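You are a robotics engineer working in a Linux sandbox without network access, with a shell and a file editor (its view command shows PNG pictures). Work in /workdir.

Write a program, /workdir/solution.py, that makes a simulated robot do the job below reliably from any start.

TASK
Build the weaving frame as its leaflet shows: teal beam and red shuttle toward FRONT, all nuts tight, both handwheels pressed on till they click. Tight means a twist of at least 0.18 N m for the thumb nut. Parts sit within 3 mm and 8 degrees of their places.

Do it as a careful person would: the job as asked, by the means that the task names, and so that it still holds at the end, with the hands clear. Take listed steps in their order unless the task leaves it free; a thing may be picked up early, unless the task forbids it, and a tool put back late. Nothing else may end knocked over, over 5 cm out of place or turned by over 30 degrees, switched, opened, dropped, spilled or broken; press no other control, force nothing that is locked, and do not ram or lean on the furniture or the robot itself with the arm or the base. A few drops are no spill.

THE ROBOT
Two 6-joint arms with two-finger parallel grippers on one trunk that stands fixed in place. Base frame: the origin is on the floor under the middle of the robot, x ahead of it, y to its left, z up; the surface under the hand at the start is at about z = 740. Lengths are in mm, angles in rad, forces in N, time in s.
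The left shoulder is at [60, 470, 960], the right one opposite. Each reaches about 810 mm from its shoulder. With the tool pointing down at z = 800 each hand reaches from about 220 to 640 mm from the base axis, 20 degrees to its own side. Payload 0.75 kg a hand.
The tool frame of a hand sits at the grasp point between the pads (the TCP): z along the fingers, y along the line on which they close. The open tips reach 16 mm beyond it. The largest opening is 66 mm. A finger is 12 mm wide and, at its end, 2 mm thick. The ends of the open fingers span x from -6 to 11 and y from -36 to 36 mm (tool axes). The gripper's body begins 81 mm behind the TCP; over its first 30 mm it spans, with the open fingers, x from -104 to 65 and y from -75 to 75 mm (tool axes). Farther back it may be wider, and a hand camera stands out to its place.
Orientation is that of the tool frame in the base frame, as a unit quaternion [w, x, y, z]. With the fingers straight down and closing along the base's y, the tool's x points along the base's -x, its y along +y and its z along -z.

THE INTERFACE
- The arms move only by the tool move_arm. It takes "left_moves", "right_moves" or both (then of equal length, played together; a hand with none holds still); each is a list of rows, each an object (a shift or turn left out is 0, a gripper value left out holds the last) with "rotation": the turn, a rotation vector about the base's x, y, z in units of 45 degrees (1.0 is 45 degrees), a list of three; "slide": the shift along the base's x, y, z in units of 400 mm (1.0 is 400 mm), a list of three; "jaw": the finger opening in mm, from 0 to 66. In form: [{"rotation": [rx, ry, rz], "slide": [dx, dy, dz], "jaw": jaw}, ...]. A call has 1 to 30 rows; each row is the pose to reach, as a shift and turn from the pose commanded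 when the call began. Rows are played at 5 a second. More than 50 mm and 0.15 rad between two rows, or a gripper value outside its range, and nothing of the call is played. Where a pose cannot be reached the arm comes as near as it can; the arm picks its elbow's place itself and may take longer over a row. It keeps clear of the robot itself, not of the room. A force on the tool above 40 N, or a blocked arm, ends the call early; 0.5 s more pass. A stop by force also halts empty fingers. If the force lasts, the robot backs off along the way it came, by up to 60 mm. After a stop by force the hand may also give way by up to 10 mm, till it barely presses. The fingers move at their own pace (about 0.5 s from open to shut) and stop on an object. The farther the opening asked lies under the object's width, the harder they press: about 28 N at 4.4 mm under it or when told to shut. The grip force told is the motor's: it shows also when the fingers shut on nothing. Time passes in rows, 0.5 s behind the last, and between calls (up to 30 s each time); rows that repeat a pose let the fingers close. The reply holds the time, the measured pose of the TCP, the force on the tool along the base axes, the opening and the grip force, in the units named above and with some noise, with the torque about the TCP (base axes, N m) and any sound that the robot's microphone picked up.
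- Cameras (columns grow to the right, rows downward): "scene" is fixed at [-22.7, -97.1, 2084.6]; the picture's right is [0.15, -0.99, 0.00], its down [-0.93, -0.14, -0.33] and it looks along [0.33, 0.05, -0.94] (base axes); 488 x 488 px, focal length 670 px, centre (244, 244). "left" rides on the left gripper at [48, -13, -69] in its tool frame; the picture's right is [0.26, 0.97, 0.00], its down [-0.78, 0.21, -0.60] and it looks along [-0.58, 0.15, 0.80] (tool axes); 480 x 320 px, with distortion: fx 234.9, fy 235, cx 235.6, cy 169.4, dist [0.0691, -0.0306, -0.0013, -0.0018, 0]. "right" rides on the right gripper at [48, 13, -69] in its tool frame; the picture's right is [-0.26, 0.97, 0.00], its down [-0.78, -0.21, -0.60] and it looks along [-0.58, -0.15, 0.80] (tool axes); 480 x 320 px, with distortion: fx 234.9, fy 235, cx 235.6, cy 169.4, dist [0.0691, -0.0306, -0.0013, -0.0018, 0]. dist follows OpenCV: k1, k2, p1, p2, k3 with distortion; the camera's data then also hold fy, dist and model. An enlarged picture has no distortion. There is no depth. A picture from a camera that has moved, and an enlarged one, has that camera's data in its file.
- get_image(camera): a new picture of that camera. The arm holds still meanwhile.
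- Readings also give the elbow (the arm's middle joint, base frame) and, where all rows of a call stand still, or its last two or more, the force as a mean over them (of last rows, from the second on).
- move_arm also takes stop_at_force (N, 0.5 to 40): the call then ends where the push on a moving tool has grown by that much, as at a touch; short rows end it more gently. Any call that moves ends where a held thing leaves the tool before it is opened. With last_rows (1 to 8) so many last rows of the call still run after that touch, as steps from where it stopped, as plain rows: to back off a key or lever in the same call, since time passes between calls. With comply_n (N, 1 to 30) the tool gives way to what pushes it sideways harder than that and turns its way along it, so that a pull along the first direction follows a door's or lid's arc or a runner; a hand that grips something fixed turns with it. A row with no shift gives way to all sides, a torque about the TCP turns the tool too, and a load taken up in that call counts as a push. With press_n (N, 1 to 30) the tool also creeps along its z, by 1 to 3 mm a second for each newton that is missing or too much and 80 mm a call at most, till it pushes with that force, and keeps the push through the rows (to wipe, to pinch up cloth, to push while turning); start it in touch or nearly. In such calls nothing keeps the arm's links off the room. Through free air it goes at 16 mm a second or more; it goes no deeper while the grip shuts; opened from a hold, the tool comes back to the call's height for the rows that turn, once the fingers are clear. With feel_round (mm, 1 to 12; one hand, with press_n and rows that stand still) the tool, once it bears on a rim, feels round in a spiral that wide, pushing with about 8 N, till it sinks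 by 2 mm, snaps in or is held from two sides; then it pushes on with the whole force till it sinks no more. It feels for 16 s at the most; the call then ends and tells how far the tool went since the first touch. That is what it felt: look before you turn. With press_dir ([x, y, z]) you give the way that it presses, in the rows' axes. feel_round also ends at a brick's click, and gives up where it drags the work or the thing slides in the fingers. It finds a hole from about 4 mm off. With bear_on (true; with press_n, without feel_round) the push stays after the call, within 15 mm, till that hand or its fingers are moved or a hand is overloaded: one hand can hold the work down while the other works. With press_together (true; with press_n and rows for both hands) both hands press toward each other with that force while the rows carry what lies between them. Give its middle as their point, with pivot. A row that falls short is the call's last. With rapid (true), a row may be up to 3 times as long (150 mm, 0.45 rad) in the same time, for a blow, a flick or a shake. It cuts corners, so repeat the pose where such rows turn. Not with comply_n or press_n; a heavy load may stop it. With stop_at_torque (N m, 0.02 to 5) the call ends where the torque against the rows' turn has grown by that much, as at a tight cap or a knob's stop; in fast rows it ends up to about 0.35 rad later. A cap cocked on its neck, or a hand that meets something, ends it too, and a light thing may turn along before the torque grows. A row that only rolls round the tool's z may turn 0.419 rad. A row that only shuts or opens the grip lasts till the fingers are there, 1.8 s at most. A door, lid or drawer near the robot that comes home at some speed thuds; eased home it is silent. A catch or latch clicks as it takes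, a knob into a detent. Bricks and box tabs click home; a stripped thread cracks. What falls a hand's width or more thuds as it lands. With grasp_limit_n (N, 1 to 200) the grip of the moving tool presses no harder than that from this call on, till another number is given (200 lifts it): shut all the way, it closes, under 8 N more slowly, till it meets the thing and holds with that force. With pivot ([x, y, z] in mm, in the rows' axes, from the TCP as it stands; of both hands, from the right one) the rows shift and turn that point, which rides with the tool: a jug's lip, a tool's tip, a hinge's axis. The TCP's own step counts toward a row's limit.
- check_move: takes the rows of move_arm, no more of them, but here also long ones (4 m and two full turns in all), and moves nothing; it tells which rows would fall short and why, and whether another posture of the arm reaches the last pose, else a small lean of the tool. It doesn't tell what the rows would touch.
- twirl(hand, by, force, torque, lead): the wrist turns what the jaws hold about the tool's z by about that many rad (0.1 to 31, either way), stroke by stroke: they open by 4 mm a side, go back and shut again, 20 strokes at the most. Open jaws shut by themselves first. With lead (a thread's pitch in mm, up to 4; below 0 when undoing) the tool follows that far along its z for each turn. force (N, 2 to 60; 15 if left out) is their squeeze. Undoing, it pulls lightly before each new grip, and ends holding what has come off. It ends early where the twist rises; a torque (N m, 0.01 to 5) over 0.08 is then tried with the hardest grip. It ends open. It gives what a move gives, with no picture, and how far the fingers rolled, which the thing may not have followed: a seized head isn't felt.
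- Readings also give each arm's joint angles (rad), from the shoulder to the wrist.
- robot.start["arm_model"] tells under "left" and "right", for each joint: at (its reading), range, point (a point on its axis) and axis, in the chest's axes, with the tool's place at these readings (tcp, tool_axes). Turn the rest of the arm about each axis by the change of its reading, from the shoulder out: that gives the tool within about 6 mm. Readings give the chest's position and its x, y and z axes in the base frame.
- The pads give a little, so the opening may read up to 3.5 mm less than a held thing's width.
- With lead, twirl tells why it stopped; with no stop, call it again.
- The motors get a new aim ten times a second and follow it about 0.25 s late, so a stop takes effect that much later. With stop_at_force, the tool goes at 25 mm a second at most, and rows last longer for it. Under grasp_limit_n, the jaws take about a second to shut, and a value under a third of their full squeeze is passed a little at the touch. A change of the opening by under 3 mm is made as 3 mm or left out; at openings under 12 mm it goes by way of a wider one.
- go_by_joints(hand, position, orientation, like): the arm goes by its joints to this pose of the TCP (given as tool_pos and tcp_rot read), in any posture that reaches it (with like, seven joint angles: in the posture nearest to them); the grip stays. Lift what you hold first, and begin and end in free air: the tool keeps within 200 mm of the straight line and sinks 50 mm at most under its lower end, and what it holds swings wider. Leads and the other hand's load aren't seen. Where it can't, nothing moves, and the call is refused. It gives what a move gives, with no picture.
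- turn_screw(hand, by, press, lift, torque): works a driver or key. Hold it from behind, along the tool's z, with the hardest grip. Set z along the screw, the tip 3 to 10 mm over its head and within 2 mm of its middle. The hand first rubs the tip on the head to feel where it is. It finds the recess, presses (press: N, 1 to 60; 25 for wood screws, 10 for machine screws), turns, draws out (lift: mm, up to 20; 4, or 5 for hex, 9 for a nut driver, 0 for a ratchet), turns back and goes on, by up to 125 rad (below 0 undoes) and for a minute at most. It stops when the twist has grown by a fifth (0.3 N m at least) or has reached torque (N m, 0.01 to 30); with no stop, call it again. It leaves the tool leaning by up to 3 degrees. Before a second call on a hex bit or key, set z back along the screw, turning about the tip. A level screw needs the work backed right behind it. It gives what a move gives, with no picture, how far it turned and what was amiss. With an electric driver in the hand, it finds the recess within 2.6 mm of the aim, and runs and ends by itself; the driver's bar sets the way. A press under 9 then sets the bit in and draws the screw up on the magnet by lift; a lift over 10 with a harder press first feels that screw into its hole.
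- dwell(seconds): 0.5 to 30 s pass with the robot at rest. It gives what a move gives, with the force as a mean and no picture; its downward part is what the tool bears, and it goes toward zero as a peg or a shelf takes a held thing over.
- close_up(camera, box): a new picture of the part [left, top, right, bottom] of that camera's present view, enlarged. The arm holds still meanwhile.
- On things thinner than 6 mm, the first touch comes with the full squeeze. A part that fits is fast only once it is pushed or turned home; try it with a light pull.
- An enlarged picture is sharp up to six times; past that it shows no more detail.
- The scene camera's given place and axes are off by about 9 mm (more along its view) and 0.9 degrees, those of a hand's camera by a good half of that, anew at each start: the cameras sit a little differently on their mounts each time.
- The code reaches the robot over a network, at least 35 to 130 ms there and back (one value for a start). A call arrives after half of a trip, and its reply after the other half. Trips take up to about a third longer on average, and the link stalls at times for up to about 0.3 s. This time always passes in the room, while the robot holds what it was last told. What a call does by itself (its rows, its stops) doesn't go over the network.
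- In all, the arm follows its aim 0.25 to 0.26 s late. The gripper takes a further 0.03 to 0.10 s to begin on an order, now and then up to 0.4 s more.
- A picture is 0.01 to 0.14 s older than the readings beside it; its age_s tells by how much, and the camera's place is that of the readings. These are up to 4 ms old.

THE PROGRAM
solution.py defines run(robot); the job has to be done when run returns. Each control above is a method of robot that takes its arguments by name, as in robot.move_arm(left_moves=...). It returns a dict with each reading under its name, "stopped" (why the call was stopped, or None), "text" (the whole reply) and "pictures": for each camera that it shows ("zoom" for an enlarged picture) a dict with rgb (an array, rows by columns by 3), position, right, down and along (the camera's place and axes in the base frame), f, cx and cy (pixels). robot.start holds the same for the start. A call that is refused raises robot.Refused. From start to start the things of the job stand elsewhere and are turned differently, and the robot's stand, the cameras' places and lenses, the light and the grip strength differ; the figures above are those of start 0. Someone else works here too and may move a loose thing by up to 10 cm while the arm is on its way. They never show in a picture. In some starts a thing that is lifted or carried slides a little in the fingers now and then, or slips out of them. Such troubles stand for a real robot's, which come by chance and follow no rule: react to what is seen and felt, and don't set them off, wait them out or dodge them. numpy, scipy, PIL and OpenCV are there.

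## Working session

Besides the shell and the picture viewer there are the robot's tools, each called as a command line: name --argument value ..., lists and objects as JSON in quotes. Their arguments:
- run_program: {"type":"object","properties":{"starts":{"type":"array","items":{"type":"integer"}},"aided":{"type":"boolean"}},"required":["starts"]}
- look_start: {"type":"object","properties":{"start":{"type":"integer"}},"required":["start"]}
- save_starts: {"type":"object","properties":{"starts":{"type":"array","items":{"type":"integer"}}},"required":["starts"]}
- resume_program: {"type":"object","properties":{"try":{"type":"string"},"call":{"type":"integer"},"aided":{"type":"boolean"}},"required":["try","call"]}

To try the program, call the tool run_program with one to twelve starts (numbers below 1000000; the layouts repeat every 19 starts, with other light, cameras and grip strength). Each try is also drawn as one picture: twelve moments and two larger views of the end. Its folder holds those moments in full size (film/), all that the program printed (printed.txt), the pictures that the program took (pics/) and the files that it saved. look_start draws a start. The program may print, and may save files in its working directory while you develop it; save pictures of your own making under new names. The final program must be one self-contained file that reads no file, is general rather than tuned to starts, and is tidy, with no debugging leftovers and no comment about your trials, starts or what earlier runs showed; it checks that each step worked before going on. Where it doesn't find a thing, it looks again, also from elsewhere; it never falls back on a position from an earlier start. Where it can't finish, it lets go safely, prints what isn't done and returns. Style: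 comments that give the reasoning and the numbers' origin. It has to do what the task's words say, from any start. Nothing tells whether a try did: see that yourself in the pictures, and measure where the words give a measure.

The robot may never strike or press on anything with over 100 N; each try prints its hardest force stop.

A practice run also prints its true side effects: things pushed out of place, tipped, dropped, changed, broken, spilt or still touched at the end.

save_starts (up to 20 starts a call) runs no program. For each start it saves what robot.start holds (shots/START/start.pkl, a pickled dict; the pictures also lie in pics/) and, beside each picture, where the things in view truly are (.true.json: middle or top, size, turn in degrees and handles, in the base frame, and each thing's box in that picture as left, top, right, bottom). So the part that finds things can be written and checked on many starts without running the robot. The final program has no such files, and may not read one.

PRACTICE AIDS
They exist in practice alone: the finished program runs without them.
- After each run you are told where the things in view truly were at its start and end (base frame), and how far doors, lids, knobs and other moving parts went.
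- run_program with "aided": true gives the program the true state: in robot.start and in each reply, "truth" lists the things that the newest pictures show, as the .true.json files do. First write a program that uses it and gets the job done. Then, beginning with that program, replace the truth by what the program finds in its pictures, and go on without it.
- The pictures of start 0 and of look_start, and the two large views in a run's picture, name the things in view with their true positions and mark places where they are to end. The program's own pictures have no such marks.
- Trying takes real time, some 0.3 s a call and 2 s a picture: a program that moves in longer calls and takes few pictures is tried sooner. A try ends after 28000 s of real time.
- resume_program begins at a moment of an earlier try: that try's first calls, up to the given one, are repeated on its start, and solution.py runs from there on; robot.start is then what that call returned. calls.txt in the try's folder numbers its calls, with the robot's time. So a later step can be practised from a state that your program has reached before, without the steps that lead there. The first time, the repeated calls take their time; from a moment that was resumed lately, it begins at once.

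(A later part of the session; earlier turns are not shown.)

```bash
cd /workdir && cat src/h_arm.py src/i_bench.py
```

```text
# ======================================================================================
# Moving an arm. Paths are lists of joint readings, one for each row of move_arm.
# ======================================================================================

# Limits with room for slack and zero errors; they also keep elbow and wrist from going
# straight, where the controller loses its way.
SAFE_LOW = np.array([-1.5, -1.5, 0.45, -2.0, 0.35, -2.98])
SAFE_HIGH = np.array([2.2, 1.19, 2.9, 2.0, 2.1, 2.98])
WIDEST = 66.0
WHOLE_PICTURE = [0, 0, 480, 320]
# In some postures an arm is a millimetre or two off its calibration.
POSTURE_DOUBT = np.diag([0.8 ** 2] * 3 + [0.002 ** 2] * 3)


def slack(q):
    """A joint sags under the arm's weight and sticks till its aim is well ahead. The lead
    (aim less reading) at the middle of that band and the band's half width, as measured
    by reversing each joint in many postures."""
    return (np.array([0, -12 - 13 * q[1], -9.5, 8 * q[3], 0, 0]) / 1000,
            np.array([4.3, 9.5 + 6.5 * q[1], 8.5, 3, 2.4, 6]) / 1000)


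class Trouble(Exception):
    """A step did not come out as it should."""


class Arm:
    def __init__(self, robot, name, stand):
        self.robot, self.name = robot, name
        self.side = 1 if name == "left" else -1
        self.model = Calibration(self.side, stand, nominal_mount(self.side))
        self.other = self.load = self.tint = None
        self.bias = pose()  # what the last picture added to the calibration, for moves near by
        self.read(robot.start)
        self.assume(0)

    def read(self, reply):
        # The robot lists a dummy third joint. Its angles come in steps of 1.5 mrad; the
        # tool's place comes in steps of 0.1 mm, and refines them.
        q = np.delete(np.array(reply[self.name + "_joint angles"], float), 2)
        rotation = Rotation.from_quat(np.roll(reply[self.name + "_tcp_rot"], -1)).as_matrix()
        T = links(self.side, q)[3]
        slopes = gap(T, links(self.side, q + 1e-5 * np.eye(6))[3]) / 1e-5
        weighted = slopes / np.repeat([0.05, 0.0006], 3) ** 2
        self.q = q + np.linalg.solve(weighted @ slopes.T + np.eye(6) / 0.0005 ** 2,
                                     weighted @ gap(T, pose(reply[self.name + "_tool_pos"], rotation)))
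        self.opening = reply[self.name + "_width"]
        self.force = self.model.stand()[:3, :3] @ reply[self.name + "_ft_force"]

    def assume(self, edge):
        """The robot does not tell its aim; it follows from where each joint is in its band."""
        middle, half = slack(self.q)
        self.aim = self.q + middle + edge * half

    @property
    def told(self):  #DEV
        return links(self.side, self.q)[3]  #DEV

    @property
    def tool(self):
        return self.bias @ self.model.tool(self.q)

    def reaches(self, poses):
        """How far inside its limits the nearest joint stays, for each pose."""
        q = self.model.joints(poses)
        _, elbow, wrist, _ = links(self.side, q)
        forearm = carry(self.model.stand(), np.linspace(elbow[..., :3, 3], wrist[..., :3, 3], 6))
        fouls = ((forearm[..., 0] > CUPBOARD[0] - 20) & (forearm[..., 1] < CUPBOARD[1] + 20)).any(0)
        return np.minimum(q - SAFE_LOW, SAFE_HIGH - q).min(-1) - fouls * 9

    def outline(self):
        """Points on the hand and its load, in the tool frame."""
        parts = [BODY_SKIN, finger_points(self.opening)]
        if self.load is not None:
            parts.append(carry(self.load.T, SKINS[self.load.name]))
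        return np.concatenate(parts)

    def riders(self, tool):
        riders = [(Thing("fingers", fingers_shape(self.opening)), tool)]
        return riders + ([] if self.load is None else [(self.load, tool @ self.load.T)])

    def rows(self, aims, jaw=None):
        steps = gap(links(self.side, self.aim)[3], links(self.side, np.array(aims))[3])
        self.aim = aims[-1]
        grip = {} if jaw is None else {"jaw": float(np.clip(jaw, 0, WIDEST))}
        return [{"slide": list(step[:3] / 400), "rotation": list(step[3:] / (np.pi / 4)), **grip}
                for step in steps]

    def note(self, reply):
        """Takes in a reply's readings for both arms."""
        for arm in (self, self.other):
            arm.read(reply)
        if reply["stopped"]:
            self.assume(0)
        return reply

    def play(self, aims, jaw=None, **options):
        """Runs through these aims, in as many calls as it takes, unless a call is stopped."""
        for first in range(0, len(aims), 30):
            rows = self.rows(aims[first:first + 30], jaw)
            reply = self.note(self.robot.move_arm(**{self.name + "_moves": rows}, **options))
            if reply["stopped"]:
                break
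        return reply

    def aims(self, path):
        """Aims for a path: each joint is led to the edge of its band, the way it is going.
        Also returns the edges at the end."""
        middle, half = slack(self.q)
        edge, last, aims = np.clip((self.aim - self.q - middle) / half, -1, 1), self.q, []
        for q in path:
            edge, last = np.clip(edge + (q - last) / 0.003, -1, 1), q
            middle, half = slack(q)
            aims.append(q + middle + edge * half)
        return aims, edge

    def follow(self, path, jaw=None, **options):
        """Runs a path through free air."""
        aims, edge = self.aims(path)
        reply = self.play(aims, jaw, **options)
        if not reply["stopped"]:
            self.assume(edge)
        log('   follow', self.name, len(path), gap(self.tool, self.bias @ self.model.tool(path[-1])) * [1, 1, 1, 1e3, 1e3, 1e3], self.force)  #DEV
        return reply

    def paced(self, knots, pace):
        """A path through joint knots, eased at both ends. pace: mm a row at the most; a turn
        of 0.1 rad counts as 36 mm, which keeps rows within 50 mm and 0.15 rad."""
        knots = np.array([self.q] + list(knots))
        fine = np.concatenate([np.linspace(a, b, 2 + int(np.abs(b - a).max() / 0.03))[1:]
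                               for a, b in zip(knots, knots[1:])])
        fine = np.r_[[self.q], fine]
        tools = links(self.side, fine)[3]
        steps = gap(tools[:-1], tools[1:])
        lengths = np.maximum(np.linalg.norm(steps[:, :3], axis=1),
                             360 * np.linalg.norm(steps[:, 3:], axis=1)) + 1e-9
        way = np.r_[0, np.cumsum(lengths)]
        count = int(np.ceil(way[-1] / pace)) + 2 * (way[-1] > 12)
        speeds = np.minimum(np.minimum(np.arange(count) + 1, count - np.arange(count)) / 2.5, 1)
        marks = np.cumsum(speeds) / speeds.sum() * way[-1]
        return np.stack([np.interp(marks, way, column) for column in fine.T], 1)

    def straight(self, *poses):
        """Joint knots along straight lines through these tool poses."""
        knots = []
        for start, end in zip((self.tool,) + poses, poses):
            step = gap(start, end)
            shares = np.linspace(0, 1, 2 + int(max(size_of(step)) / 8))[1:]
            knots += [nudge(start, step * share) for share in shares]
        return self.model.joints(inverse(self.bias) @ np.array(knots))

    def line(self, *poses, pace=20.0, **options):
        return self.follow(self.paced(self.straight(*poses), pace), **options)

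    def jog(self, change, rows=1, **options):
        """Adds to the aim of each joint."""
        return self.play(np.linspace(self.aim, self.aim + change, rows + 1)[1:], **options)

    def home_in(self, T, within=2.5, tries=4):
        """Corrects the pose till the readings put the tool that near. Returns the miss."""
        for _ in range(tries):
            far, turned = size_of(gap(self.tool, T))
            if far < within and turned < within / 2:
                break
            self.line(T)
        return size_of(gap(self.tool, T))[0]

    def steer(self, T, point, rise=False):
        """One fine step that brings a point of the tool frame, and the tool's turn about the
        upright, to where they are at pose T. Waist and elbow stick within 3 to 4 mm, so they
        are left alone: the shoulder sets the height, and the light wrist does the rest."""
        free, at = [1, 3, 4, 5], pose(point)
        tools = self.bias @ self.model.tool(self.q + 1e-5 * np.eye(6)[free]) @ at
        slopes = gap(self.tool @ at, tools)[:, [0, 1, 2, 5]] / 1e-5
        miss = gap(self.tool @ at, T @ at)[[0, 1, 2, 5]]
        log('   steer', gap(self.tool @ at, T @ at) * [1, 1, 1, 1e3, 1e3, 1e3], 1e3 * (self.aim - self.q), self.force)  #DEV
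        miss[2] = miss[2] if rise else min(miss[2], 0)
        miss *= (0.7, 0.7, 0.8, 0.7)  # the wrist creeps on, so a full step would overshoot
        change = np.zeros(6)
        change[free] = np.linalg.solve(slopes.T, miss)
        # To reverse, the shoulder's aim has to cross its whole band first.
        if rise or (miss[2] < 0 and (self.aim - self.q - slack(self.q)[0])[1] < 0):
            return self.follow([self.q + change])
        return self.jog(change)

    def grip(self, opening, **options):
        return self.play([self.aim], jaw=opening, **options)

    def shoot(self, box=WHOLE_PICTURE):
        """An enlarged picture has no distortion, so even the whole view is taken as one."""
        return self.robot.close_up(camera=self.name, box=list(box))["pictures"]["zoom"]

    def look(self, picture=None):
        """A view from where the hand is, placed by the mat's grid where it shows. Every
        such view also improves the arm's calibration."""
        picture = self.shoot() if picture is None else picture
        # The camera's given pose is finer than the joint readings, which are rounded.
        self.q = joints_for(self.side, camera_pose(picture) @ inverse(nominal_mount(self.side)))
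        view = View(picture, self.model.camera(self.q), self.tint)
        self.tint, expected = view.tint, view.T
        spread = self.model.camera_doubt(self.q)
        doubt = None
        if np.trace(spread[3:, 3:]) < 0.012 ** 2:
            doubt = trace_grid(view, 25 * spread)
        if doubt is None and np.trace(spread[3:, 3:]) > 0.006 ** 2:
            view.T = guess_from_grid(view)
            doubt = trace_grid(view, np.diag([10.0 ** 2] * 3 + [0.05 ** 2] * 3))
            if doubt is not None and not self.model.poses:
                count_squares(view)
        miss = gap(expected, view.T)
        view.placed = doubt is not None and miss @ np.linalg.solve(spread + doubt, miss) < 120
        if view.placed:
            self.model.learn(self.q, view.T, doubt)
            expected = self.model.camera(self.q)
            share = POSTURE_DOUBT @ np.linalg.inv(POSTURE_DOUBT + doubt)
            self.bias = nudge(expected, share @ gap(expected, view.T)) @ inverse(expected)
        view.T = self.bias @ self.model.camera(self.q)
        view.riders = self.riders(self.tool) + self.other.riders(self.other.tool)
        view.riders.append((Thing("body", BODY), self.other.tool))
        log('look', self.name, view.placed, np.round(miss * [1, 1, 1, 1e3, 1e3, 1e3], 1), doubt is not None and round(float(miss @ np.linalg.solve(spread + doubt, miss))), view=view)  #DEV
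        return view

# ======================================================================================
# The bench: what is known of the room, getting about in it, and looking at things.
# ======================================================================================

DOWN = spin(EY, np.pi)  # the tool pointing down, its camera on the robot's side
REST = np.array([0.7, -0.62, 2.2, 0.0, 1.56, 0.7])  # folded beside the mat, hand high
MAT_OVER_FLOOR = 749.0  # the table's 740 and the mat's 9; the calibration refines it


class Bench:
    def __init__(self, robot):
        self.robot = robot
        mat = find_mat(robot.start["pictures"]["scene"], MAT_OVER_FLOOR)
        self.arms = [Arm(robot, name, inverse(mat)) for name in ("left", "right")]
        self.arms[0].other, self.arms[1].other = self.arms[::-1]
        self.fixtures = [Thing(name, SHAPES[name], pose()) for name in ("mat", "table")]
        self.parts = [Thing(name, SHAPES[name]) for name, kind in KINDS.items()
                      for _ in range(kind[0])]
        self.base = self.parts[0]
        self.views = []

    @property
    def things(self):
        return self.fixtures + [part for part in self.parts if part.T is not None]

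    def heights(self, without=(), more=()):
        placed = [(t.shape, t.T) for t in self.things
                  if t.holder is None and t not in without and t.name != "table"]
        if any(part.T is None for part in self.parts):  # then keep over the tallest of them
            placed.append((Shape([box(both(260), both(430), (0, 95), "wood")]), pose()))
        return Heights(self.arms[0].model.stand(), placed + list(more))

    def route(self, arm, goal, heights):
        """Joint knots to the goal that keep clear, by way of raised poses if need be."""
        points = arm.outline()

        def raised(q, lift):
            T = arm.model.tool(q)
            inward = unit((arm.model.stand() @ links(arm.side, q)[0] - T)[:3, 3] * (1, 1, 0))
            poses = np.array([pose(EZ * lift + inward * pull) @ T for pull in (0, 20, 50, 90)])
            able = np.flatnonzero(arm.reaches(poses) > 0)
            return [arm.model.joints(poses[able[0]])] if lift and len(able) else []

        def along(knots):
            knots = [arm.q] + knots
            return arm.model.tool(np.concatenate([
                np.linspace(a, b, 2 + int(np.abs(b - a).max() / 0.015))
                for a, b in zip(knots, knots[1:])]))

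        lifts = sorted(itertools.product((0, 25, 50, 90, 140), repeat=2), key=sum)
        for margin in (12.0, 6.0):
            for first, last in lifts:
                knots = raised(arm.q, first) + raised(goal, last) + [goal]
                poses = along(knots)
                # The ends may be tighter than the way between them.
                ends = np.minimum(*[np.linalg.norm(gap(poses, T)[:, :3], axis=1)
                                    for T in (poses[0], poses[-1])]) < 2 * margin
                if (heights.clear(poses[~ends], points, margin).all()
                        and heights.clear(poses[ends][1:], points, 0.8).all()):
                    return knots
        return None

    def travel(self, arm, goal, jaw=None):
        """Takes an arm to these joint readings through free air."""
        knots = self.route(arm, goal, self.heights())
        if knots is None:
            raise Trouble(f"no free way for the {arm.name} arm")
        arm.bias = pose()
        reply = arm.follow(arm.paced(knots, 36 if arm.load is None else 26), jaw)
        if reply["stopped"] or np.abs(arm.q - goal).max() > 0.08:
            log('travel', reply["text"][:300], arm.q - goal)  #DEV
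            raise Trouble(f"the {arm.name} arm was held up on its way")

    def rest(self, arm):
        if np.abs(arm.q - REST).max() > 0.1:
            self.travel(arm, REST)

    def viewpoints(self, arm, target, distance, heading=None, lean=(0, 0)):
        """Joint readings that show a point ahead of the fingers, best first."""
        mount = arm.model.mount()
        spot = carry(mount, unit(np.array([0, -0.36, 1])) * distance)  # clear of the fingers
        out = unit((target - carry(arm.model.stand(), SHOULDER * (1, arm.side, 1))) * (1, 1, 0))
        choices = np.array(list(itertools.product(
            range(-180, 180, 15), range(-30, 61, 10), range(-30, 31, 15)))) * DEG
        tilts = Rotation.from_rotvec(choices[:, 1:2] * np.cross(out, EZ) + choices[:, 2:] * out)
        poses = hinge(2, choices[:, 0]) @ DOWN
        poses[:, :3, :3] = tilts.as_matrix() @ poses[:, :3, :3]
        poses[:, :3, 3] = target - poses[:, :3, :3] @ spot
        q = arm.model.joints(poses)
        steepness = -unit(target - (poses @ mount)[:, :3, 3])[:, 2]
        cost = np.linalg.norm(choices[:, 1:] - np.array(lean) * DEG, axis=1) + 3 * (1 - steepness)
        cost += (0.15 * np.abs(q - arm.q).max(1) if heading is None
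                 else 0.7 * np.abs(wrap(choices[:, 0] - heading * DEG)))
        good = np.flatnonzero((arm.reaches(poses) > 0.02) & (steepness > 0.45))
        good = good[np.argsort(cost[good])[:120]]
        return q[good[self.heights().clear(poses[good], arm.outline(), 12.0)]]

    def view_of(self, arm, target, distance, heading=None, lean=(0, 0)):
        """Goes and looks at a point. Returns None if this arm cannot get it in view."""
        for farther in (1.0, 1.25, 1.6):
            goals = self.viewpoints(arm, np.array(target, float), distance * farther, heading, lean)
            if len(goals):
                self.rest(arm.other)
                self.travel(arm, goals[0], WIDEST if arm.load is None else None)
                return self.look(arm)
        return None

    def look(self, arm):
        self.views.append(arm.look())
        return self.views[-1]

    def calibrate(self, arm):
        """Finds the camera's seat and the arm's errors, and so surveys its half of the mat."""
        side = arm.side
        self.rest(arm.other)
        # The first view takes in a corner of the mat, which tells the bold squares apart.
        self.travel(arm, self.viewpoints(arm, np.array([-120, side * 290.0, 0]), 290, 0)[0])
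        shots = []
        for opening in (22.0, 42.0, WIDEST):
            arm.grip(opening)
            shots.append((arm.shoot(), arm.opening))
        arm.model.first_mount, agrees = find_mount(side, shots)
        log('mount', arm.name, gap(nominal_mount(side), arm.model.first_mount) * [1, 1, 1, 1e3, 1e3, 1e3], agrees)  #DEV
        if not arm.look(shots[-1][0]).placed:
            for distance, heading in ((220, 0), (200, 30), (240, -30), (170, 0)):
                view = self.view_of(arm, (-125, side * 305, 0), distance, side * heading)
                if view is not None and self.views.pop().placed:
                    break
            else:
                raise Trouble(f"the {arm.name} hand's camera does not make out the mat's grid")
        # Headings and leans differ, so that each joint's error shows.
        for x, y, heading, lean in ((-110, 200, 0, (0, 0)), (-70, 320, 60, (-10, 15)),
                                    (70, 320, 15, (0, -15)), (90, 200, -30, (10, 0)),
                                    (0, 200, -75, (20, 15)), (-120, 50, -30, (10, -15)),
                                    (60, 30, 0, (20, 0))):
            self.view_of(arm, (x, side * y, 0), 250, side * heading, (lean[0], side * lean[1]))

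    def unfold(self):
        """From wherever they start, both arms go outward, level or rising, to their rests."""
        paths = [arm.paced(arm.straight(arm.model.tool(REST)), 36) for arm in self.arms]
        count = max(len(path) for path in paths)
        rows = {arm.name + "_moves": arm.rows(arm.aims(np.r_[path, [REST] * count][:count])[0], WIDEST)
                for arm, path in zip(self.arms, paths)}
        self.arms[0].note(self.robot.move_arm(**rows))

    def nearest_arms(self, point):
        """The arms that have empty hands, the nearer one first."""
        shoulders = {arm: carry(arm.model.stand(), SHOULDER * (1, arm.side, 1)) for arm in self.arms}
        return sorted((arm for arm in self.arms if arm.load is None),
                      key=lambda arm: np.linalg.norm(shoulders[arm] - point))

    def look_at(self, point, distance, heading=None):
        for arm in self.nearest_arms(point):
            view = self.view_of(arm, point, distance, heading)
            if view is not None:
                return view
        return None

    def find_all(self, views, near=None):
        """Finds the parts whose places are unknown. While some stay missing, it goes and
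        looks where the views show least, first round the place where they last were."""
        spots = np.array(list(itertools.product(range(-180, 181, 30), range(-360, 421, 30), [0.0])))
        wanted = np.ones(len(spots))
        if near is not None:
            wanted += 8 * (np.linalg.norm((spots - near)[:, :2], axis=1) < 130)
        close = np.linalg.norm(spots[:, None] - spots, axis=2) < 75
        views, counted = list(views), 0
        for round_ in range(16):
            for name in KINDS:
                missing = [part for part in self.parts if part.name == name and part.T is None]
                if missing and views:
                    for part in search(missing, views, self.things, self.arms[0].model.stand()):
                        log('found', name, part.merit, part.middle.round(1), part.T[:3, 2], round(yaw_of(part.T) / DEG))  #DEV
            missing = [part.name for part in self.parts if part.T is None]
            if not missing:
                return
            for view in views[counted:]:
                depth, pixels = view.depth(spots), view.project(spots)
                met = cast(view.stage(self.things), view.T[:3, 3], view.rays(pixels))[0]
                wanted[view.holds(pixels, 15) & (met > depth - 25) & (depth < 380)] *= 0.3
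            counted = len(views)
            spot = np.argmax(close @ wanted)
            wanted[close[spot]] *= 0.5
            view = self.look_at(spots[spot], 230, (0, 50, -50)[round_ % 3])
            views += [view] * (view is not None)
        raise Trouble("not to be found: " + ", ".join(missing))

    def survey(self):
        self.unfold()
        for arm in self.arms:
            self.calibrate(arm)
        self.find_all(self.views)
```

```bash
cd /workdir && cat src/j_grasps.py src/f_room.py
```

```text
# ======================================================================================
# The ways to hold each part, and which of them an arm can use at a given place.
# ======================================================================================

PINCH = np.array([3.4, 0.0, 13.0])  # between the fingertips, 3 mm short of their ends
HOVER = 45.0  # so far off a grasp, the fingers are clear of the part
ALL_ROUND = range(-165, 181, 15)
ASLANT = (-55, -45, -30, -15, 0, 15, 30, 45, 55)
# How far each finger opens beyond the part, the margin that it then keeps from other things,
# and the cost of that. Costs count in about a half of what it takes to move a part once.
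PLAYS = [(9.0, 3.5, 0.0), (6.0, 2.0, 0.3), (4.0, 2.0, 0.6), (3.0, 0.8, 1.2)]


def grasps_at(point, closing, width, leans, deeper=0.0, cost=0.0):
    """Tool poses that pinch a part at a point, leaning about the closing line by so many
    degrees, with the camera on either side. Round parts are taken deeper in the fingers."""
    for lean, flip in itertools.product(leans, (1, -1)):
        pointing = turn(closing * lean * DEG) @ (EY if closing[2] else -EZ)
        axes = np.c_[np.cross(flip * closing, pointing), flip * closing, pointing]
        yield pose(point - axes @ (PINCH - EZ * deeper), axes), width, cost


class Grasps:
    def __init__(self, name, axis, folds, *families):
        """The part looks the same after each of so many turns about the axis: its twins."""
        self.twins = np.array([spin(axis, 2 * np.pi * k / folds) for k in range(folds)])
        # The gripper's body must keep off the part itself, too.
        kept = [grasp for grasp in itertools.chain(*families) if all(
            (carry(grasp[0], BODY_SKIN) @ s.normals.T - s.offsets).max(1).min() > 6
            for s in SHAPES[name].solids)]
        self.poses, self.widths, self.costs = (np.array(column) for column in zip(*kept))


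def beam_grasps(name):
    return Grasps(name, EY, 36, *[grasps_at((0, y, 0), EX, 29, ASLANT[1:-1], 5, abs(y) / 60)
                                  for y in (-25, 0, 25)])


def slat_grasps(name, z, width):
    return Grasps(name, EZ, 2, *[grasps_at((0, y, z), EX, width, ASLANT, 0, abs(y) / 80)
                                 for y in (-40, -20, 0, 20, 40)])


# A side is held by one of the posts between its slots.
POSTS = [(-46.5, 0.5), (-15.5, 0.0), (15.5, 0.0), (46.5, 0.5)]
GRASPS = {
    "side": Grasps("side", EZ, 2, *[grasps_at((x, 0, 33), EY, 20, ASLANT, 0, cost)
                                    for x, cost in POSTS]),
    "teal beam": beam_grasps("teal beam"),
    "cream beam": beam_grasps("cream beam"),
    # Held by its ends, a cap can be rolled upright.
    "cap": Grasps("cap", EZ, 1, grasps_at((14, 0, 6.5), EY, 20, ALL_ROUND),
                  grasps_at((15, 0, 6.5), EX, 56, ALL_ROUND, 0, 0.4),
                  grasps_at((8, 0, 6), EZ, 12, ALL_ROUND, 0, 0.4)),
    "nut": Grasps("nut", EZ, 12, grasps_at((0, 0, 9), EY, 25.5, ALL_ROUND, 2.5)),
    "wheel": Grasps("wheel", EY, 24, grasps_at((0, 0, 0), EX, 39.8, ALL_ROUND, 3)),
    "heddle": slat_grasps("heddle", 71, 8),
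    "shed stick": slat_grasps("shed stick", 21, 6),
    "shuttle": slat_grasps("shuttle", 21, 6),
}


def backed_off(tools, distance):
    """Tool poses moved off their grasps, as steeply upward as the fingers' faces allow."""
    closing, moved = tools[..., :3, 1], tools.copy()
    moved[..., :3, 3] += distance * unit(EZ - closing * closing[..., 2:])
    return moved


def strain(arm, tools):
    """The cost of these tool poses for the arm, regardless of what stands about. It grows
    with the tool's lean, the camera's, and toward the limits of the joints."""
    spare = np.minimum(arm.reaches(tools), arm.reaches(backed_off(tools, HOVER)))
    steep = -tools[:, 2, 2]
    sight = -tools[:, 2, :3] @ unit(PINCH - arm.model.mount()[:3, 3])
    cost = 1.5 * (1 - steep) + 1.2 * (1 - sight) + 0.8 * np.clip(1 - spare / 0.25, 0, 1) ** 2
    return np.where(spare > 0.01, cost, np.inf)


def squeeze(tools, width, heights):
    """The cost of fitting the hand in at these poses, and the opening to come in with."""
    cost, opening = np.full(len(tools), np.inf), np.zeros(len(tools))
    left = np.flatnonzero(heights.clear(tools, BODY_SKIN, 6.0))
    for play, margin, price in PLAYS:
        wide = min(width + 2 * play, WIDEST)
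        fits = heights.clear(tools[left], finger_points(wide), margin)
        cost[left[fits]], opening[left[fits]] = price, wide
        left = left[~fits]
    return cost, opening


def holds(arm, name, stances, heights, wanted=True):
    """The cost of holding a part at each stance, by each grasp, as each of its twins.
    Without an arm, only the hand is considered."""
    grasps = GRASPS[name]
    tools = np.array(stances)[:, None, None] @ (grasps.twins @ grasps.poses[:, None])
    # The tool leans by 57 degrees at the most, and its closing line by 33.
    able = (tools[..., 2, 2] < -0.55) & (np.abs(tools[..., 2, 1]) < 0.55)
    able &= np.asarray(wanted)[..., None]
    cost = np.where(able, grasps.costs[:, None], np.inf)
    if arm is not None and able.any():
        cost[able] += strain(arm, tools[able])
    for width in set(grasps.widths):
        some = np.isfinite(cost) & (grasps.widths == width)[:, None]
        cost[some] += squeeze(tools[some], width, heights)[0]
    return cost


# ======================================================================================
# The leaflet's steps, and planning how a part gets to its seat.
# ======================================================================================

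AXLE_Z = BOARD + SLOTS[2][2] + 6  # a beam's stubs, 12 mm thick, lie on the floors of their slots
SIDE_TOP = BOARD + SIDE_HEIGHT
WHEEL_Y = -89.0
CORNERS = list(itertools.product(both(STUD_X), both(STUD_Y)))
STEPS = [
    [("side", shift(0, y, BOARD)) for y in both(STUD_Y)],
    [("teal beam", shift(-BEAM_X, 0, AXLE_Z)), ("cream beam", shift(BEAM_X, 0, AXLE_Z))],
    [("cap", flat(x, y, SIDE_TOP, np.pi * (x > 0))) for x, y in CORNERS],
    [("nut", shift(x, y, SIDE_TOP + CAP_HEIGHT)) for x, y in CORNERS],
    [("wheel", shift(x, WHEEL_Y, AXLE_Z)) for x in both(BEAM_X)],
    [("heddle", shift(z=BOARD + SLOTS[0][2]))],
    [("shuttle", shift(-STICK_X, 0, BOARD + SLOTS[1][2])),
     ("shed stick", shift(STICK_X, 0, BOARD + SLOTS[1][2]))],
]
# The heddle leaves a finger little room, so the sticks are let go this far above their seats.
LET_GO = {"shuttle": 7.0, "shed stick": 7.0}
# How a part can be set down on the mat for a while, and at what cost.
PARKING = {
    "side": [(UPRIGHT, 0)],
    "cap": [(UPRIGHT, 0), (ON_SIDE, 0.3), (ON_OTHER_SIDE, 0.3)],
    "nut": [(UPRIGHT, 0), (ON_SIDE, 2)],
    "wheel": [(ON_SIDE, 0.5), (ON_OTHER_SIDE, 0.5)],
}
MOVE_COST = 2.0


class Seat:
    def __init__(self, step, name, T):
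        self.step, self.name, self.T = step, name, T
        self.part = None

    @property
    def last_held(self):
        """The part's pose when the hand lets go, in the base's frame."""
        return shift(z=LET_GO.get(self.name, 0)) @ self.T

    @property
    def grasps(self):
        """Which grasps will do: a nut is turned about the tool's own axis."""
        poses = GRASPS[self.name].poses
        return (poses[:, 2, 2] < -0.999) | (self.name != "nut")


class Move:
    """One arm takes a part by a grasp and sets it down at a goal: a seat or a parking place."""

    def __init__(self, cost, arm, part, grasp, twin, goal, seat):
        self.cost, self.arm, self.part, self.goal, self.seat = cost, arm, part, goal, seat
        grasps = GRASPS[part.name]
        self.grasp, self.twin, self.width = grasps.poses[grasp], grasps.twins[twin], grasps.widths[grasp]


def parking_places(name, heights, rng, count):
    """Random free places on the mat, and what it costs to use each."""
    places, costs = [], []
    for rest, cost in PARKING.get(name, ()):
        rest = rest @ pose(-SHAPES[name].middle)
        rest[2, 3] -= carry(rest, SHAPES[name].corners)[:, 2].min()
        points = carry(rest, SKINS[name])
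        poses = hinge(2, rng.uniform(-np.pi, np.pi, 12 * count))
        poses[:, :2, 3] = rng.uniform(-1, 1, (len(poses), 2)) * MAT_HALF
        spots = points @ poses[:, :3, :3].swapaxes(1, 2) + poses[:, None, :3, 3]
        free = ((heights.under(spots, 12.0) < 6.5) & (np.abs(spots[..., :2]) < MAT_HALF - 8).all(2))
        chosen = poses[free.all(1)][:int(count / (1 + 2 * cost))]
        places += list(chosen @ rest)
        costs += [cost] * len(chosen)
    return places, np.array(costs)


def plan_move(bench, part, seats, places=(), prices=()):
    """The first move on the cheapest way of a part to one of the seats, by way of these
    parking places if that helps. With no seats, the way ends at a parking place."""
    heights, name = bench.heights([part]), part.name
    stances = [bench.base.T @ seat.last_held for seat in seats] + list(places)
    taking, setting = [], []
    for arm in bench.arms:
        taking.append(holds(arm, name, [part.T], heights)[0])
        wanted = np.array([seat.grasps for seat in seats] + [np.isfinite(taking[-1]).any(1)] * len(places))
        if len(places) and seats:
            wanted[len(seats):] = True
        elif seats:
            wanted &= np.isfinite(taking[-1]).any(1)
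        setting.append(holds(arm, name, stances, heights, wanted).min(2))
    taking, setting = np.array(taking), np.array(setting)  # arm, grasp, twin; arm, stance, grasp
    prices = np.r_[np.zeros(len(seats)), prices]
    to_go = np.where(np.arange(len(stances)) < (len(seats) or len(stances)), 0, np.inf)
    for _ in range(3):
        onward = (setting + (to_go + prices)[:, None]).min(1) + MOVE_COST
        to_go = np.minimum(to_go, (setting + onward[:, None]).min((0, 2)))
    arriving = setting + (to_go + prices)[:, None] + MOVE_COST
    total = taking + arriving.min(1)[..., None]
    a, grasp, twin = np.unravel_index(total.argmin(), total.shape)
    k = arriving[a, :, grasp].argmin()
    return Move(total.min(), bench.arms[a], part, grasp, twin, stances[k],
                seats[k] if k < len(seats) else None)

# ======================================================================================
# Keeping clear: a height map of all that stands about, and points that outline a hand.
# ======================================================================================

def skin(solid, spacing):
    """Points all over a convex solid's edges and on lines between its corners."""
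    corners = solid.corners
    pairs = solid.ends if len(corners) > 12 else itertools.combinations(corners, 2)
    points = np.concatenate([np.linspace(a, b, 2 + int(np.linalg.norm(b - a) / spacing))
                             for a, b in pairs])
    points = points[(points @ solid.normals.T - solid.offsets).max(1) > -0.5]
    _, first = np.unique(np.rint(points / (0.6 * spacing)), axis=0, return_index=True)
    return np.r_[corners, points[first]] if len(corners) <= 12 else points[first]


def skin_of(solids, spacing):
    return np.concatenate([skin(solid, spacing) for solid in solids])


# The gripper behind the fingers: rail and motor, an idle camera on a bracket, the camera in
# use (13 mm to either side) and the wrist, in the tool frame.
BODY = Shape([box(both(32), both(75), (-112, -81), "finger"),
              box(both(32), both(40), (-205, -112), "finger"),
              box((-116, -32), both(24), (-145, -95), "finger"),
              box((32, 67), both(32), (-95, -66), "finger")])
BODY_SKIN = skin_of(BODY.solids, 16)
FINGER_SKIN = np.r_[skin(Solid(FINGER, "finger"), 5), skin(Solid(KNUCKLE, "finger"), 10),
                    skin(box(both(20), (4, 30), (-81, -56), "finger"), 14)]
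SKINS = {name: skin_of([s for s in shape.solids if s.material != MATERIALS.index("hole")], 8)
         for name, shape in SHAPES.items() if name not in ("mat", "table")}


def finger_points(*openings):
    return np.concatenate([(FINGER_SKIN + (0, opening / 2, 0)) * (1, side, 1)
                           for opening in openings for side in (-1, 1)])


CUPBOARD = (-60.0, -470.0)  # the near corner of its tall part, with 30 mm to spare


class Heights:
    """The highest point of anything over each 1.5 mm cell, spread by a few margins."""

    CELL, LOW, SIZE = 1.5, np.array([-330.0, -540.0]), (500, 800)
    MARGINS = (0.8, 2.0, 3.5, 6.0, 12.0)

    def __init__(self, stand, placed):
        """stand: the robot's pose. placed: (shape, pose) pairs."""
        x, y = np.meshgrid(*[low + np.arange(n) * self.CELL
                             for low, n in zip(self.LOW, self.SIZE)], indexing="ij")
        # The leaflet leans back from 30 mm behind the mat; a cloth lies off its left end.
        self.top = np.where(np.abs(y) < 235, np.clip(1.35 * (x - 205), TABLE_Z, 260), TABLE_Z)
        self.top = np.maximum(self.top, np.clip(y - 430, TABLE_Z, 45)).astype(np.float32)
        # A cupboard stands by the table's right end, and the arms' plate before its front.
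        self.top[y < CUPBOARD[1]] = 60
        ahead = (x - stand[0, 3]) * stand[0, 0] + (y - stand[1, 3]) * stand[1, 0]
        self.top[(y < CUPBOARD[1]) & (x > CUPBOARD[0]) & (ahead > 335)] = 2000
        self.top[ahead < 182] = 82
        for shape, T in placed:
            for solid in shape.solids:
                self._add(carry(T, solid.corners))
        self.spread = {}

    def _add(self, corners):
        cells = (corners[:, 1::-1] - self.LOW[::-1]) / self.CELL
        low = np.maximum(np.floor(cells.min(0)).astype(int) - 1, 0)
        high = np.maximum(np.ceil(cells.max(0)).astype(int) + 2, 0)
        patch = self.top[low[1]:high[1], low[0]:high[0]]
        if patch.size:
            mask = np.zeros(patch.shape, np.uint8)
            hull = cv2.convexHull(np.rint((cells - low) * 16).astype(np.int32))
            cv2.fillConvexPoly(mask, hull, 1, cv2.LINE_8, 4)
            np.maximum(patch, corners[:, 2].max(), out=patch, where=mask > 0)

    def ceiling(self, margin):
        if margin not in self.spread:
            size = 2 * int(margin / self.CELL) + 1
            disc = cv2.getStructuringElement(cv2.MORPH_ELLIPSE, (size, size))
            self.spread[margin] = cv2.dilate(self.top, disc) + margin / 2
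        return self.spread[margin]

    def under(self, points, margin):
        cells = np.rint((points[..., :2] - self.LOW) / self.CELL).astype(int)
        return self.ceiling(margin)[cells[..., 0].clip(0, self.SIZE[0] - 1),
                                    cells[..., 1].clip(0, self.SIZE[1] - 1)]

    def clear(self, poses, points, margin):
        """Whether the points, riding with each of these poses, stay that far off."""
        clear = np.ones(len(poses), bool)
        # Every fifth point weeds out most poses at a fifth of the cost.
        for some in (points[::5], points):
            T = poses[clear]
            moved = some @ T[:, :3, :3].swapaxes(1, 2) + T[:, None, :3, 3]
            clear[clear] = (moved[..., 2] >= self.under(moved, margin)).all(1)
        return clear

    def room(self, poses, points):
        """The widest margin that the points keep at each pose; 0 where they would touch."""
        room, alive = np.zeros(len(poses)), np.arange(len(poses))
        for margin in self.MARGINS:
            alive = alive[self.clear(poses[alive], points, margin)]
            room[alive] = margin
        return room
```

```bash
cd /workdir && cat src/d_edges.py
```

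```text
# ======================================================================================
# Measuring in pictures: the edges that the shapes predict are looked for across
# themselves, and poses are shifted until both agree. Poses are in the mat's frame.
# ======================================================================================

UNKNOWN = -1
LOG_FLOOR = 12.0  # keeps the grain of dark pixels out of their logarithm


def chroma(rgb):
    """Two colour coordinates that shading leaves nearly unchanged."""
    v = np.log(rgb + LOG_FLOOR)
    return v @ np.array([[1, -1.5], [0, 3], [-1, -1.5]], v.dtype)


CHROMAS = chroma(PALETTE)
# How far a material's chroma may stray; the last entry is for an unknown background.
TONE_SPREAD = np.array([{"hole": 0.5, "mirror": 0.5, "brass": 0.25, "red": 0.35, "teal": 0.3,
                         "label": 0.25}.get(m, 0.16) for m in MATERIALS] + [9.0])
BRIGHTNESS = np.log(PALETTE.mean(1) + LOG_FLOOR)
TELLTALES = [MATERIALS.index(m) for m in ("hole", "label", "tongue")]


def bluish(rgb):
    """The mat is the only blue thing about."""
    v = cv2.GaussianBlur(rgb, (0, 0), 0.8) + 4
    return (v[..., 2] > 1.12 * v[..., 0]) & (v[..., 2] > 1.04 * v[..., 1]) & (v[..., 2] > 30)


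class View:
    """An undistorted picture, the camera's pose, and what rode with the robot then."""

    def __init__(self, picture, T, tint=None):
        raw = picture["rgb"].astype(np.float32)
        self.f, self.T = picture["f"], T
        self.centre = np.array([picture["cx"], picture["cy"]]) - 0.5
        self.size = np.array(raw.shape[1::-1])
        self.blue = bluish(raw)
        self.tint = np.ones(3) if tint is None else tint
        if self.blue.mean() > 0.04:
            gain = PALETTE[0] / np.median(raw[self.blue], 0)
            self.tint = gain / gain.mean()
        self.rgb = raw * self.tint.astype(np.float32)
        self.riders = []  # the hands and their loads at that moment, as (thing, pose)

    def project(self, points):
        c = (points - self.T[:3, 3]) @ self.T[:3, :3]
        return c[..., :2] / np.maximum(c[..., 2:], 1.0) * self.f + self.centre

    def depth(self, points):
        return (points - self.T[:3, 3]) @ self.T[:3, 2]

    def rays(self, pixels):
        """Rays whose length counts depth along the camera's axis."""
        return np.c_[(pixels - self.centre) / self.f, np.ones(len(pixels))] @ self.T[:3, :3].T

    def holds(self, pixels, margin):
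        return ((pixels >= margin) & (pixels <= self.size - 1 - margin)).all(-1)

    def colours(self, pixels, image=None):
        grid = pixels.reshape(len(pixels), -1, 2).astype(np.float32)
        image = self.rgb if image is None else image
        values = cv2.remap(image, grid, None, cv2.INTER_LINEAR, None, cv2.BORDER_REPLICATE)
        return values.reshape(pixels.shape[:-1] + image.shape[2:])

    def stage(self, things):
        """All that this picture may show, as (thing, pose) pairs."""
        taken = [thing for thing, _ in self.riders]
        return self.riders + [(t, t.T) for t in things if t.holder is None and t not in taken]


def cast(stage, origin, rays):
    """What each ray meets first: depth, place in the stage, material and surface normal."""
    depth = np.full(len(rays), 1e5)
    which, material = np.full((2, len(rays)), UNKNOWN)
    normal = np.zeros((len(rays), 3))
    ways = unit(rays)

    def meets(towards, radius, subset):
        far = np.linalg.norm(towards)
        return far <= radius or ways[subset] @ towards > np.sqrt(far ** 2 - radius ** 2)

    everyone = np.arange(len(rays))
    for k, (thing, T) in enumerate(stage):
        shape = thing.shape
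        near = everyone[meets(carry(T, shape.middle) - origin, shape.radius, everyone)].ravel()
        if not len(near):
            continue
        start = (origin - T[:3, 3]) @ T[:3, :3]
        for solid, centre, radius in zip(shape.solids, carry(T, shape.centres), shape.radii):
            chosen = near[meets(centre - origin, radius, near)].ravel()
            if not len(chosen):
                continue
            slope = rays[chosen] @ (T[:3, :3] @ solid.normals.T)
            slope[slope == 0] = 1e-12
            cross = (solid.offsets - solid.normals @ start) / slope
            entries = np.where(slope < 0, cross, -1e9)
            entry = entries.max(1)
            leave = np.where(slope > 0, cross, 1e9).min(1)
            hit = (entry > 1) & (entry < leave) & (entry < depth[chosen])
            rows = chosen[hit]
            depth[rows], which[rows], material[rows] = entry[hit], k, solid.material
            normal[rows] = solid.normals[entries[hit].argmax(1)] @ T[:3, :3].T
    return depth, which, material, normal


def outline(view, shape, T, spacing):
    """Points on the creases and silhouettes that face the camera, with the direction
    across each in the picture, and the edge that each lies on."""
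    sight = (view.T[:3, 3] - T[:3, 3]) @ T[:3, :3] - shape.ends.mean(1)
    facing = (np.einsum("eki,ei->ek", shape.sides, sight) > 0).sum(1)
    edges = np.flatnonzero((facing == 1) | ((facing == 2) & ~shape.round))
    ends = carry(T, shape.ends[edges])
    ahead = view.depth(ends).min(1) > 5
    edges, ends = edges[ahead], ends[ahead]
    along = np.diff(view.project(ends), axis=1)[:, 0]
    # Marks are spread evenly over all edges in a row, so that short facets get their share.
    bounds = np.r_[0, np.cumsum(np.minimum(np.linalg.norm(along, axis=1), 600))]
    marks = np.arange(spacing / 2, bounds[-1], spacing)
    k = np.searchsorted(bounds, marks) - 1
    share = ((marks - bounds[k]) / (bounds[k + 1] - bounds[k]))[:, None]
    points = ends[k, 0] * (1 - share) + ends[k, 1] * share
    return points, unit(along[k])[:, ::-1] * (1, -1), edges[k]


class Marks:
    """Points on lines of known shape, each with the places across its line where the
    picture shows such a line (found, in px) and how much they look like it (likeness)."""

    STEP = 0.5  # px between the samples of a profile

    def _peaks(self, signal, span):
        """Keeps the signal's maxima that lie within the span, to a fraction of a step."""
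        places = (np.arange(signal.shape[1]) - signal.shape[1] // 2) * self.STEP
        before, after = np.roll(signal, 1, 1), np.roll(signal, -1, 1)
        peak = (signal >= before) & (signal > after) & (np.abs(places) < span[:, None])
        peak[:, [0, -1]] = False
        bend = np.minimum(before - 2 * signal + after, -1e-6)
        self.found = places + np.clip((before - after) / bend / 2, -0.5, 0.5) * self.STEP
        self.likeness = self.likeness * peak

    def pull(self):
        """Pixels that each point moves across its edge per mm of shift in the room."""
        view = self.view
        lean = ((view.project(self.points) - view.centre) * self.across).sum(1) / view.f
        return (np.c_[self.across, -lean] * self.scale[:, None]) @ view.T[:3, :3].T

    def jacobian(self, pivot):
        pull = self.pull()
        return np.c_[pull, np.cross(self.points - pivot, pull)]

    def nearest(self, predicted, blur):
        """For each point the best edge near its predicted offset: offset and weight."""
        weight = self.likeness / (1 + ((self.found - predicted[:, None]) / blur) ** 2) ** 2
        best = weight.argmax(1)[:, None]
        return (np.take_along_axis(v, best, 1)[:, 0] for v in (self.found, weight))


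class Edges(Marks):
    """The visible edge points of one thing in one view, and how well each place across
    them looks like the expected edge."""

    def __init__(self, view, stage, thing, reach, spacing=4.0):
        own = [t for t, _ in stage].index(thing)
        self.view, self.T = view, stage[own][1]
        points, across, edge = outline(view, thing.shape, self.T, spacing)
        pixels = view.project(points)
        inside = view.holds(pixels, 4)
        points, across, pixels, edge = (v[inside] for v in (points, across, pixels, edge))
        depth, n = view.depth(points), len(points)
        # One ray tells whether the edge is hidden, and one to either side what it divides.
        rays = view.rays(np.r_[pixels - 1.5 * across, pixels + 1.5 * across, pixels])
        met, which, material, normal = cast(stage, view.T[:3, 3], rays)
        spots, normal = (rays * met[:, None]).reshape(3, n, 3), normal.reshape(3, n, 3)[:2]
        hidden = met[2 * n:] < depth - 0.6
        met, which, material = (v.reshape(3, n)[:2] for v in (met, which, material))
        crowded = ((which != own) & (met < depth - 3 - 8 * depth / view.f)).any(0)
        bent = (normal[0] * normal[1]).sum(1) < 0.7
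        stepped = np.abs(((spots[1] - spots[0]) * normal).sum(2)).min(0) > 1.5
        keep = (~hidden & ~crowded & (which == own).any(0)
                & ((material[0] != material[1]) | bent | stepped))
        self.points, self.across, self.edge = points[keep], across[keep], edge[keep]
        self.material, self.up = material[:, keep], normal[:, keep, 2]
        self.count = len(self.points)
        if self.count:
            self.scale = view.f / depth[keep]  # px per mm
            self._profile(pixels[keep], reach)

    def _profile(self, pixels, reach):
        """reach: how far to look, in mm."""
        span = np.clip(reach * self.scale, 2.5, 24)
        half = int(span.max() / self.STEP) + 1
        line = np.arange(-half - 5, half + 6) * self.STEP
        middle = pixels[:, None] + self.across[:, None] * line[None, :, None]
        along = (self.across[:, ::-1] * (1, -1))[:, None]
        rgb = sum(self.view.colours(middle + along * s) for s in (-1, 0, 1)) / 3
        slope = np.linalg.norm(rgb[:, 7:-3] - rgb[:, 3:-7], axis=2)
        level = (rgb[:, 7:-3] + rgb[:, 3:-7]).mean(2) / 2
        strength = slope / (level + 30)
        tone = chroma(rgb)
        change = np.linalg.norm(np.diff(CHROMAS[self.material], axis=0)[0], axis=1)
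        misfit = 0
        for material, found in zip(self.material, (tone[:, :-10], tone[:, 10:])):
            # Sheen and deep shade make a colour paler.
            pure = CHROMAS[material][:, None]
            share = np.clip((found * pure).sum(2) / (pure ** 2).sum(2), 0.6, 1.1)
            off = np.linalg.norm(found - share[..., None] * pure, axis=2)
            misfit = misfit + (off / (TONE_SPREAD[material] + 0.12 * change)[:, None]) ** 2
        # Light falls from above, so an upward face is brighter than an upright one.
        bright = BRIGHTNESS[self.material] + 0.5 * np.clip(self.up, 0, 1)
        rise = np.where((self.material == UNKNOWN).any(0), 0, bright[1] - bright[0])
        found_rise = np.log((rgb[:, 9:-1].mean(2) + LOG_FLOOR) / (rgb[:, 1:-9].mean(2) + LOG_FLOOR))
        wrong_way = np.maximum(-found_rise * np.sign(rise)[:, None], 0)
        misfit = misfit + (wrong_way * np.abs(rise)[:, None] / 0.06) ** 2
        self.likeness = strength ** 2 / (strength ** 2 + 0.15 ** 2) / (1 + misfit / 4) ** 2
        self._peaks(slope, span)
        # Edges between like surfaces often fail to show, and count less.
        self.expect = np.clip(change / 0.6 + np.abs(rise), 0.15, 1.0)
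        self.expect[(self.material == MATERIALS.index("mirror")).any(0)] *= 0.6


def settle(rows, prior_step, prior_doubt, reach, step=None):
    """The step that brings marks onto what the pictures show, and its covariance.
    rows: (marks, jacobian) pairs. Far edges are let go as the estimate firms up."""
    prior = np.linalg.inv(prior_doubt)
    step = np.zeros(len(prior)) if step is None else step
    for share in (0.5, 0.35, 0.25, 0.15, 0.1):
        information, push = prior.copy(), prior @ prior_step
        for marks, slopes in rows:
            blur = np.maximum(share * reach * marks.scale, 0.6)
            found, weight = marks.nearest(slopes @ step, blur[:, None])
            # Neighbouring points share their errors, so each counts as 0.7 px and 0.3 mm.
            weight = weight * marks.expect / (0.7 ** 2 + (0.3 * marks.scale) ** 2)
            information += (slopes.T * weight) @ slopes
            push += slopes.T @ (weight * found)
        step = np.linalg.solve(information, push)
    return step, np.linalg.inv(information)


def agreement(rows, step):
    """About the share of the expected edges that the pictures show; less where only few
    are expected. Holes, the label and a cap's tongue tell which way round a part lies, and
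    count extra."""
    seen, expected = np.zeros((2, 1 + len(TELLTALES)))
    for marks, slopes in rows:
        _, weight = marks.nearest(slopes @ step, np.maximum(0.6 * marks.scale, 1.3)[:, None])
        counts = marks.expect * np.array([np.ones(marks.count)] + [
            (marks.material == material).any(0) for material in TELLTALES])
        seen += counts @ np.minimum(weight / 0.4, 1)
        expected += counts.sum(1)
    extra = (seen[1:] - expected[1:] / 2) / (expected[1:] + 3)
    return seen[0] / (expected[0] + 5) + 0.25 * extra.sum()


def sweep(rows, steps, blur):
    """Tries all these steps and returns the one that lays most marks on likely edges."""
    score = np.zeros(len(steps))
    for marks, slopes in rows:
        some = np.arange(0, marks.count, 1 + marks.count // 150)
        width = max(blur * np.median(marks.scale) / marks.STEP, 1.5)
        spread = cv2.dilate(marks.likeness[some].astype(np.float32), np.ones((1, int(width) | 1)))
        spread = np.pad(cv2.GaussianBlur(spread, (4 * int(width) + 1, 1), width / 2), ((0, 0), (1, 1)))
        places = np.rint(slopes[some] @ steps.T / marks.STEP).astype(int) + spread.shape[1] // 2
        hits = np.take_along_axis(spread, np.clip(places, 0, spread.shape[1] - 1), 1)
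        score += marks.expect[some] @ hits * marks.count / len(some)
    return steps[score.argmax()]


def fit(group, views, things, spread, reaches, poses=None, search=None):
    """Shifts and turns a group of things, as one, onto their edges in the views.

    spread: the covariance of the first thing's pose beforehand. search: steps to try out
    first. Returns the new poses, their covariance and the agreement."""
    poses = [thing.world for thing in group] if poses is None else poses
    start = poses[0]
    others = [[(t, T) for t, T in view.stage(things) if t not in group] for view in views]
    for round_, reach in enumerate(reaches):
        rows = []
        for view, rest in zip(views, others):
            stage = rest + list(zip(group, poses))
            for thing in group:
                edges = Edges(view, stage, thing, reach, 3.0 if reach < 3 else 5.0)
                if edges.count:
                    rows.append((edges, edges.jacobian(poses[0][:3, 3])))
        step = None
        if search is not None and round_ == 0:
            step, reach = sweep(rows, search, 1.5), 3.0
        step, doubt = settle(rows, gap(poses[0], start), spread, reach, step)
        motion = nudge(poses[0], step) @ inverse(poses[0])
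        poses = [motion @ T for T in poses]
    return poses, doubt, agreement(rows, step)
```

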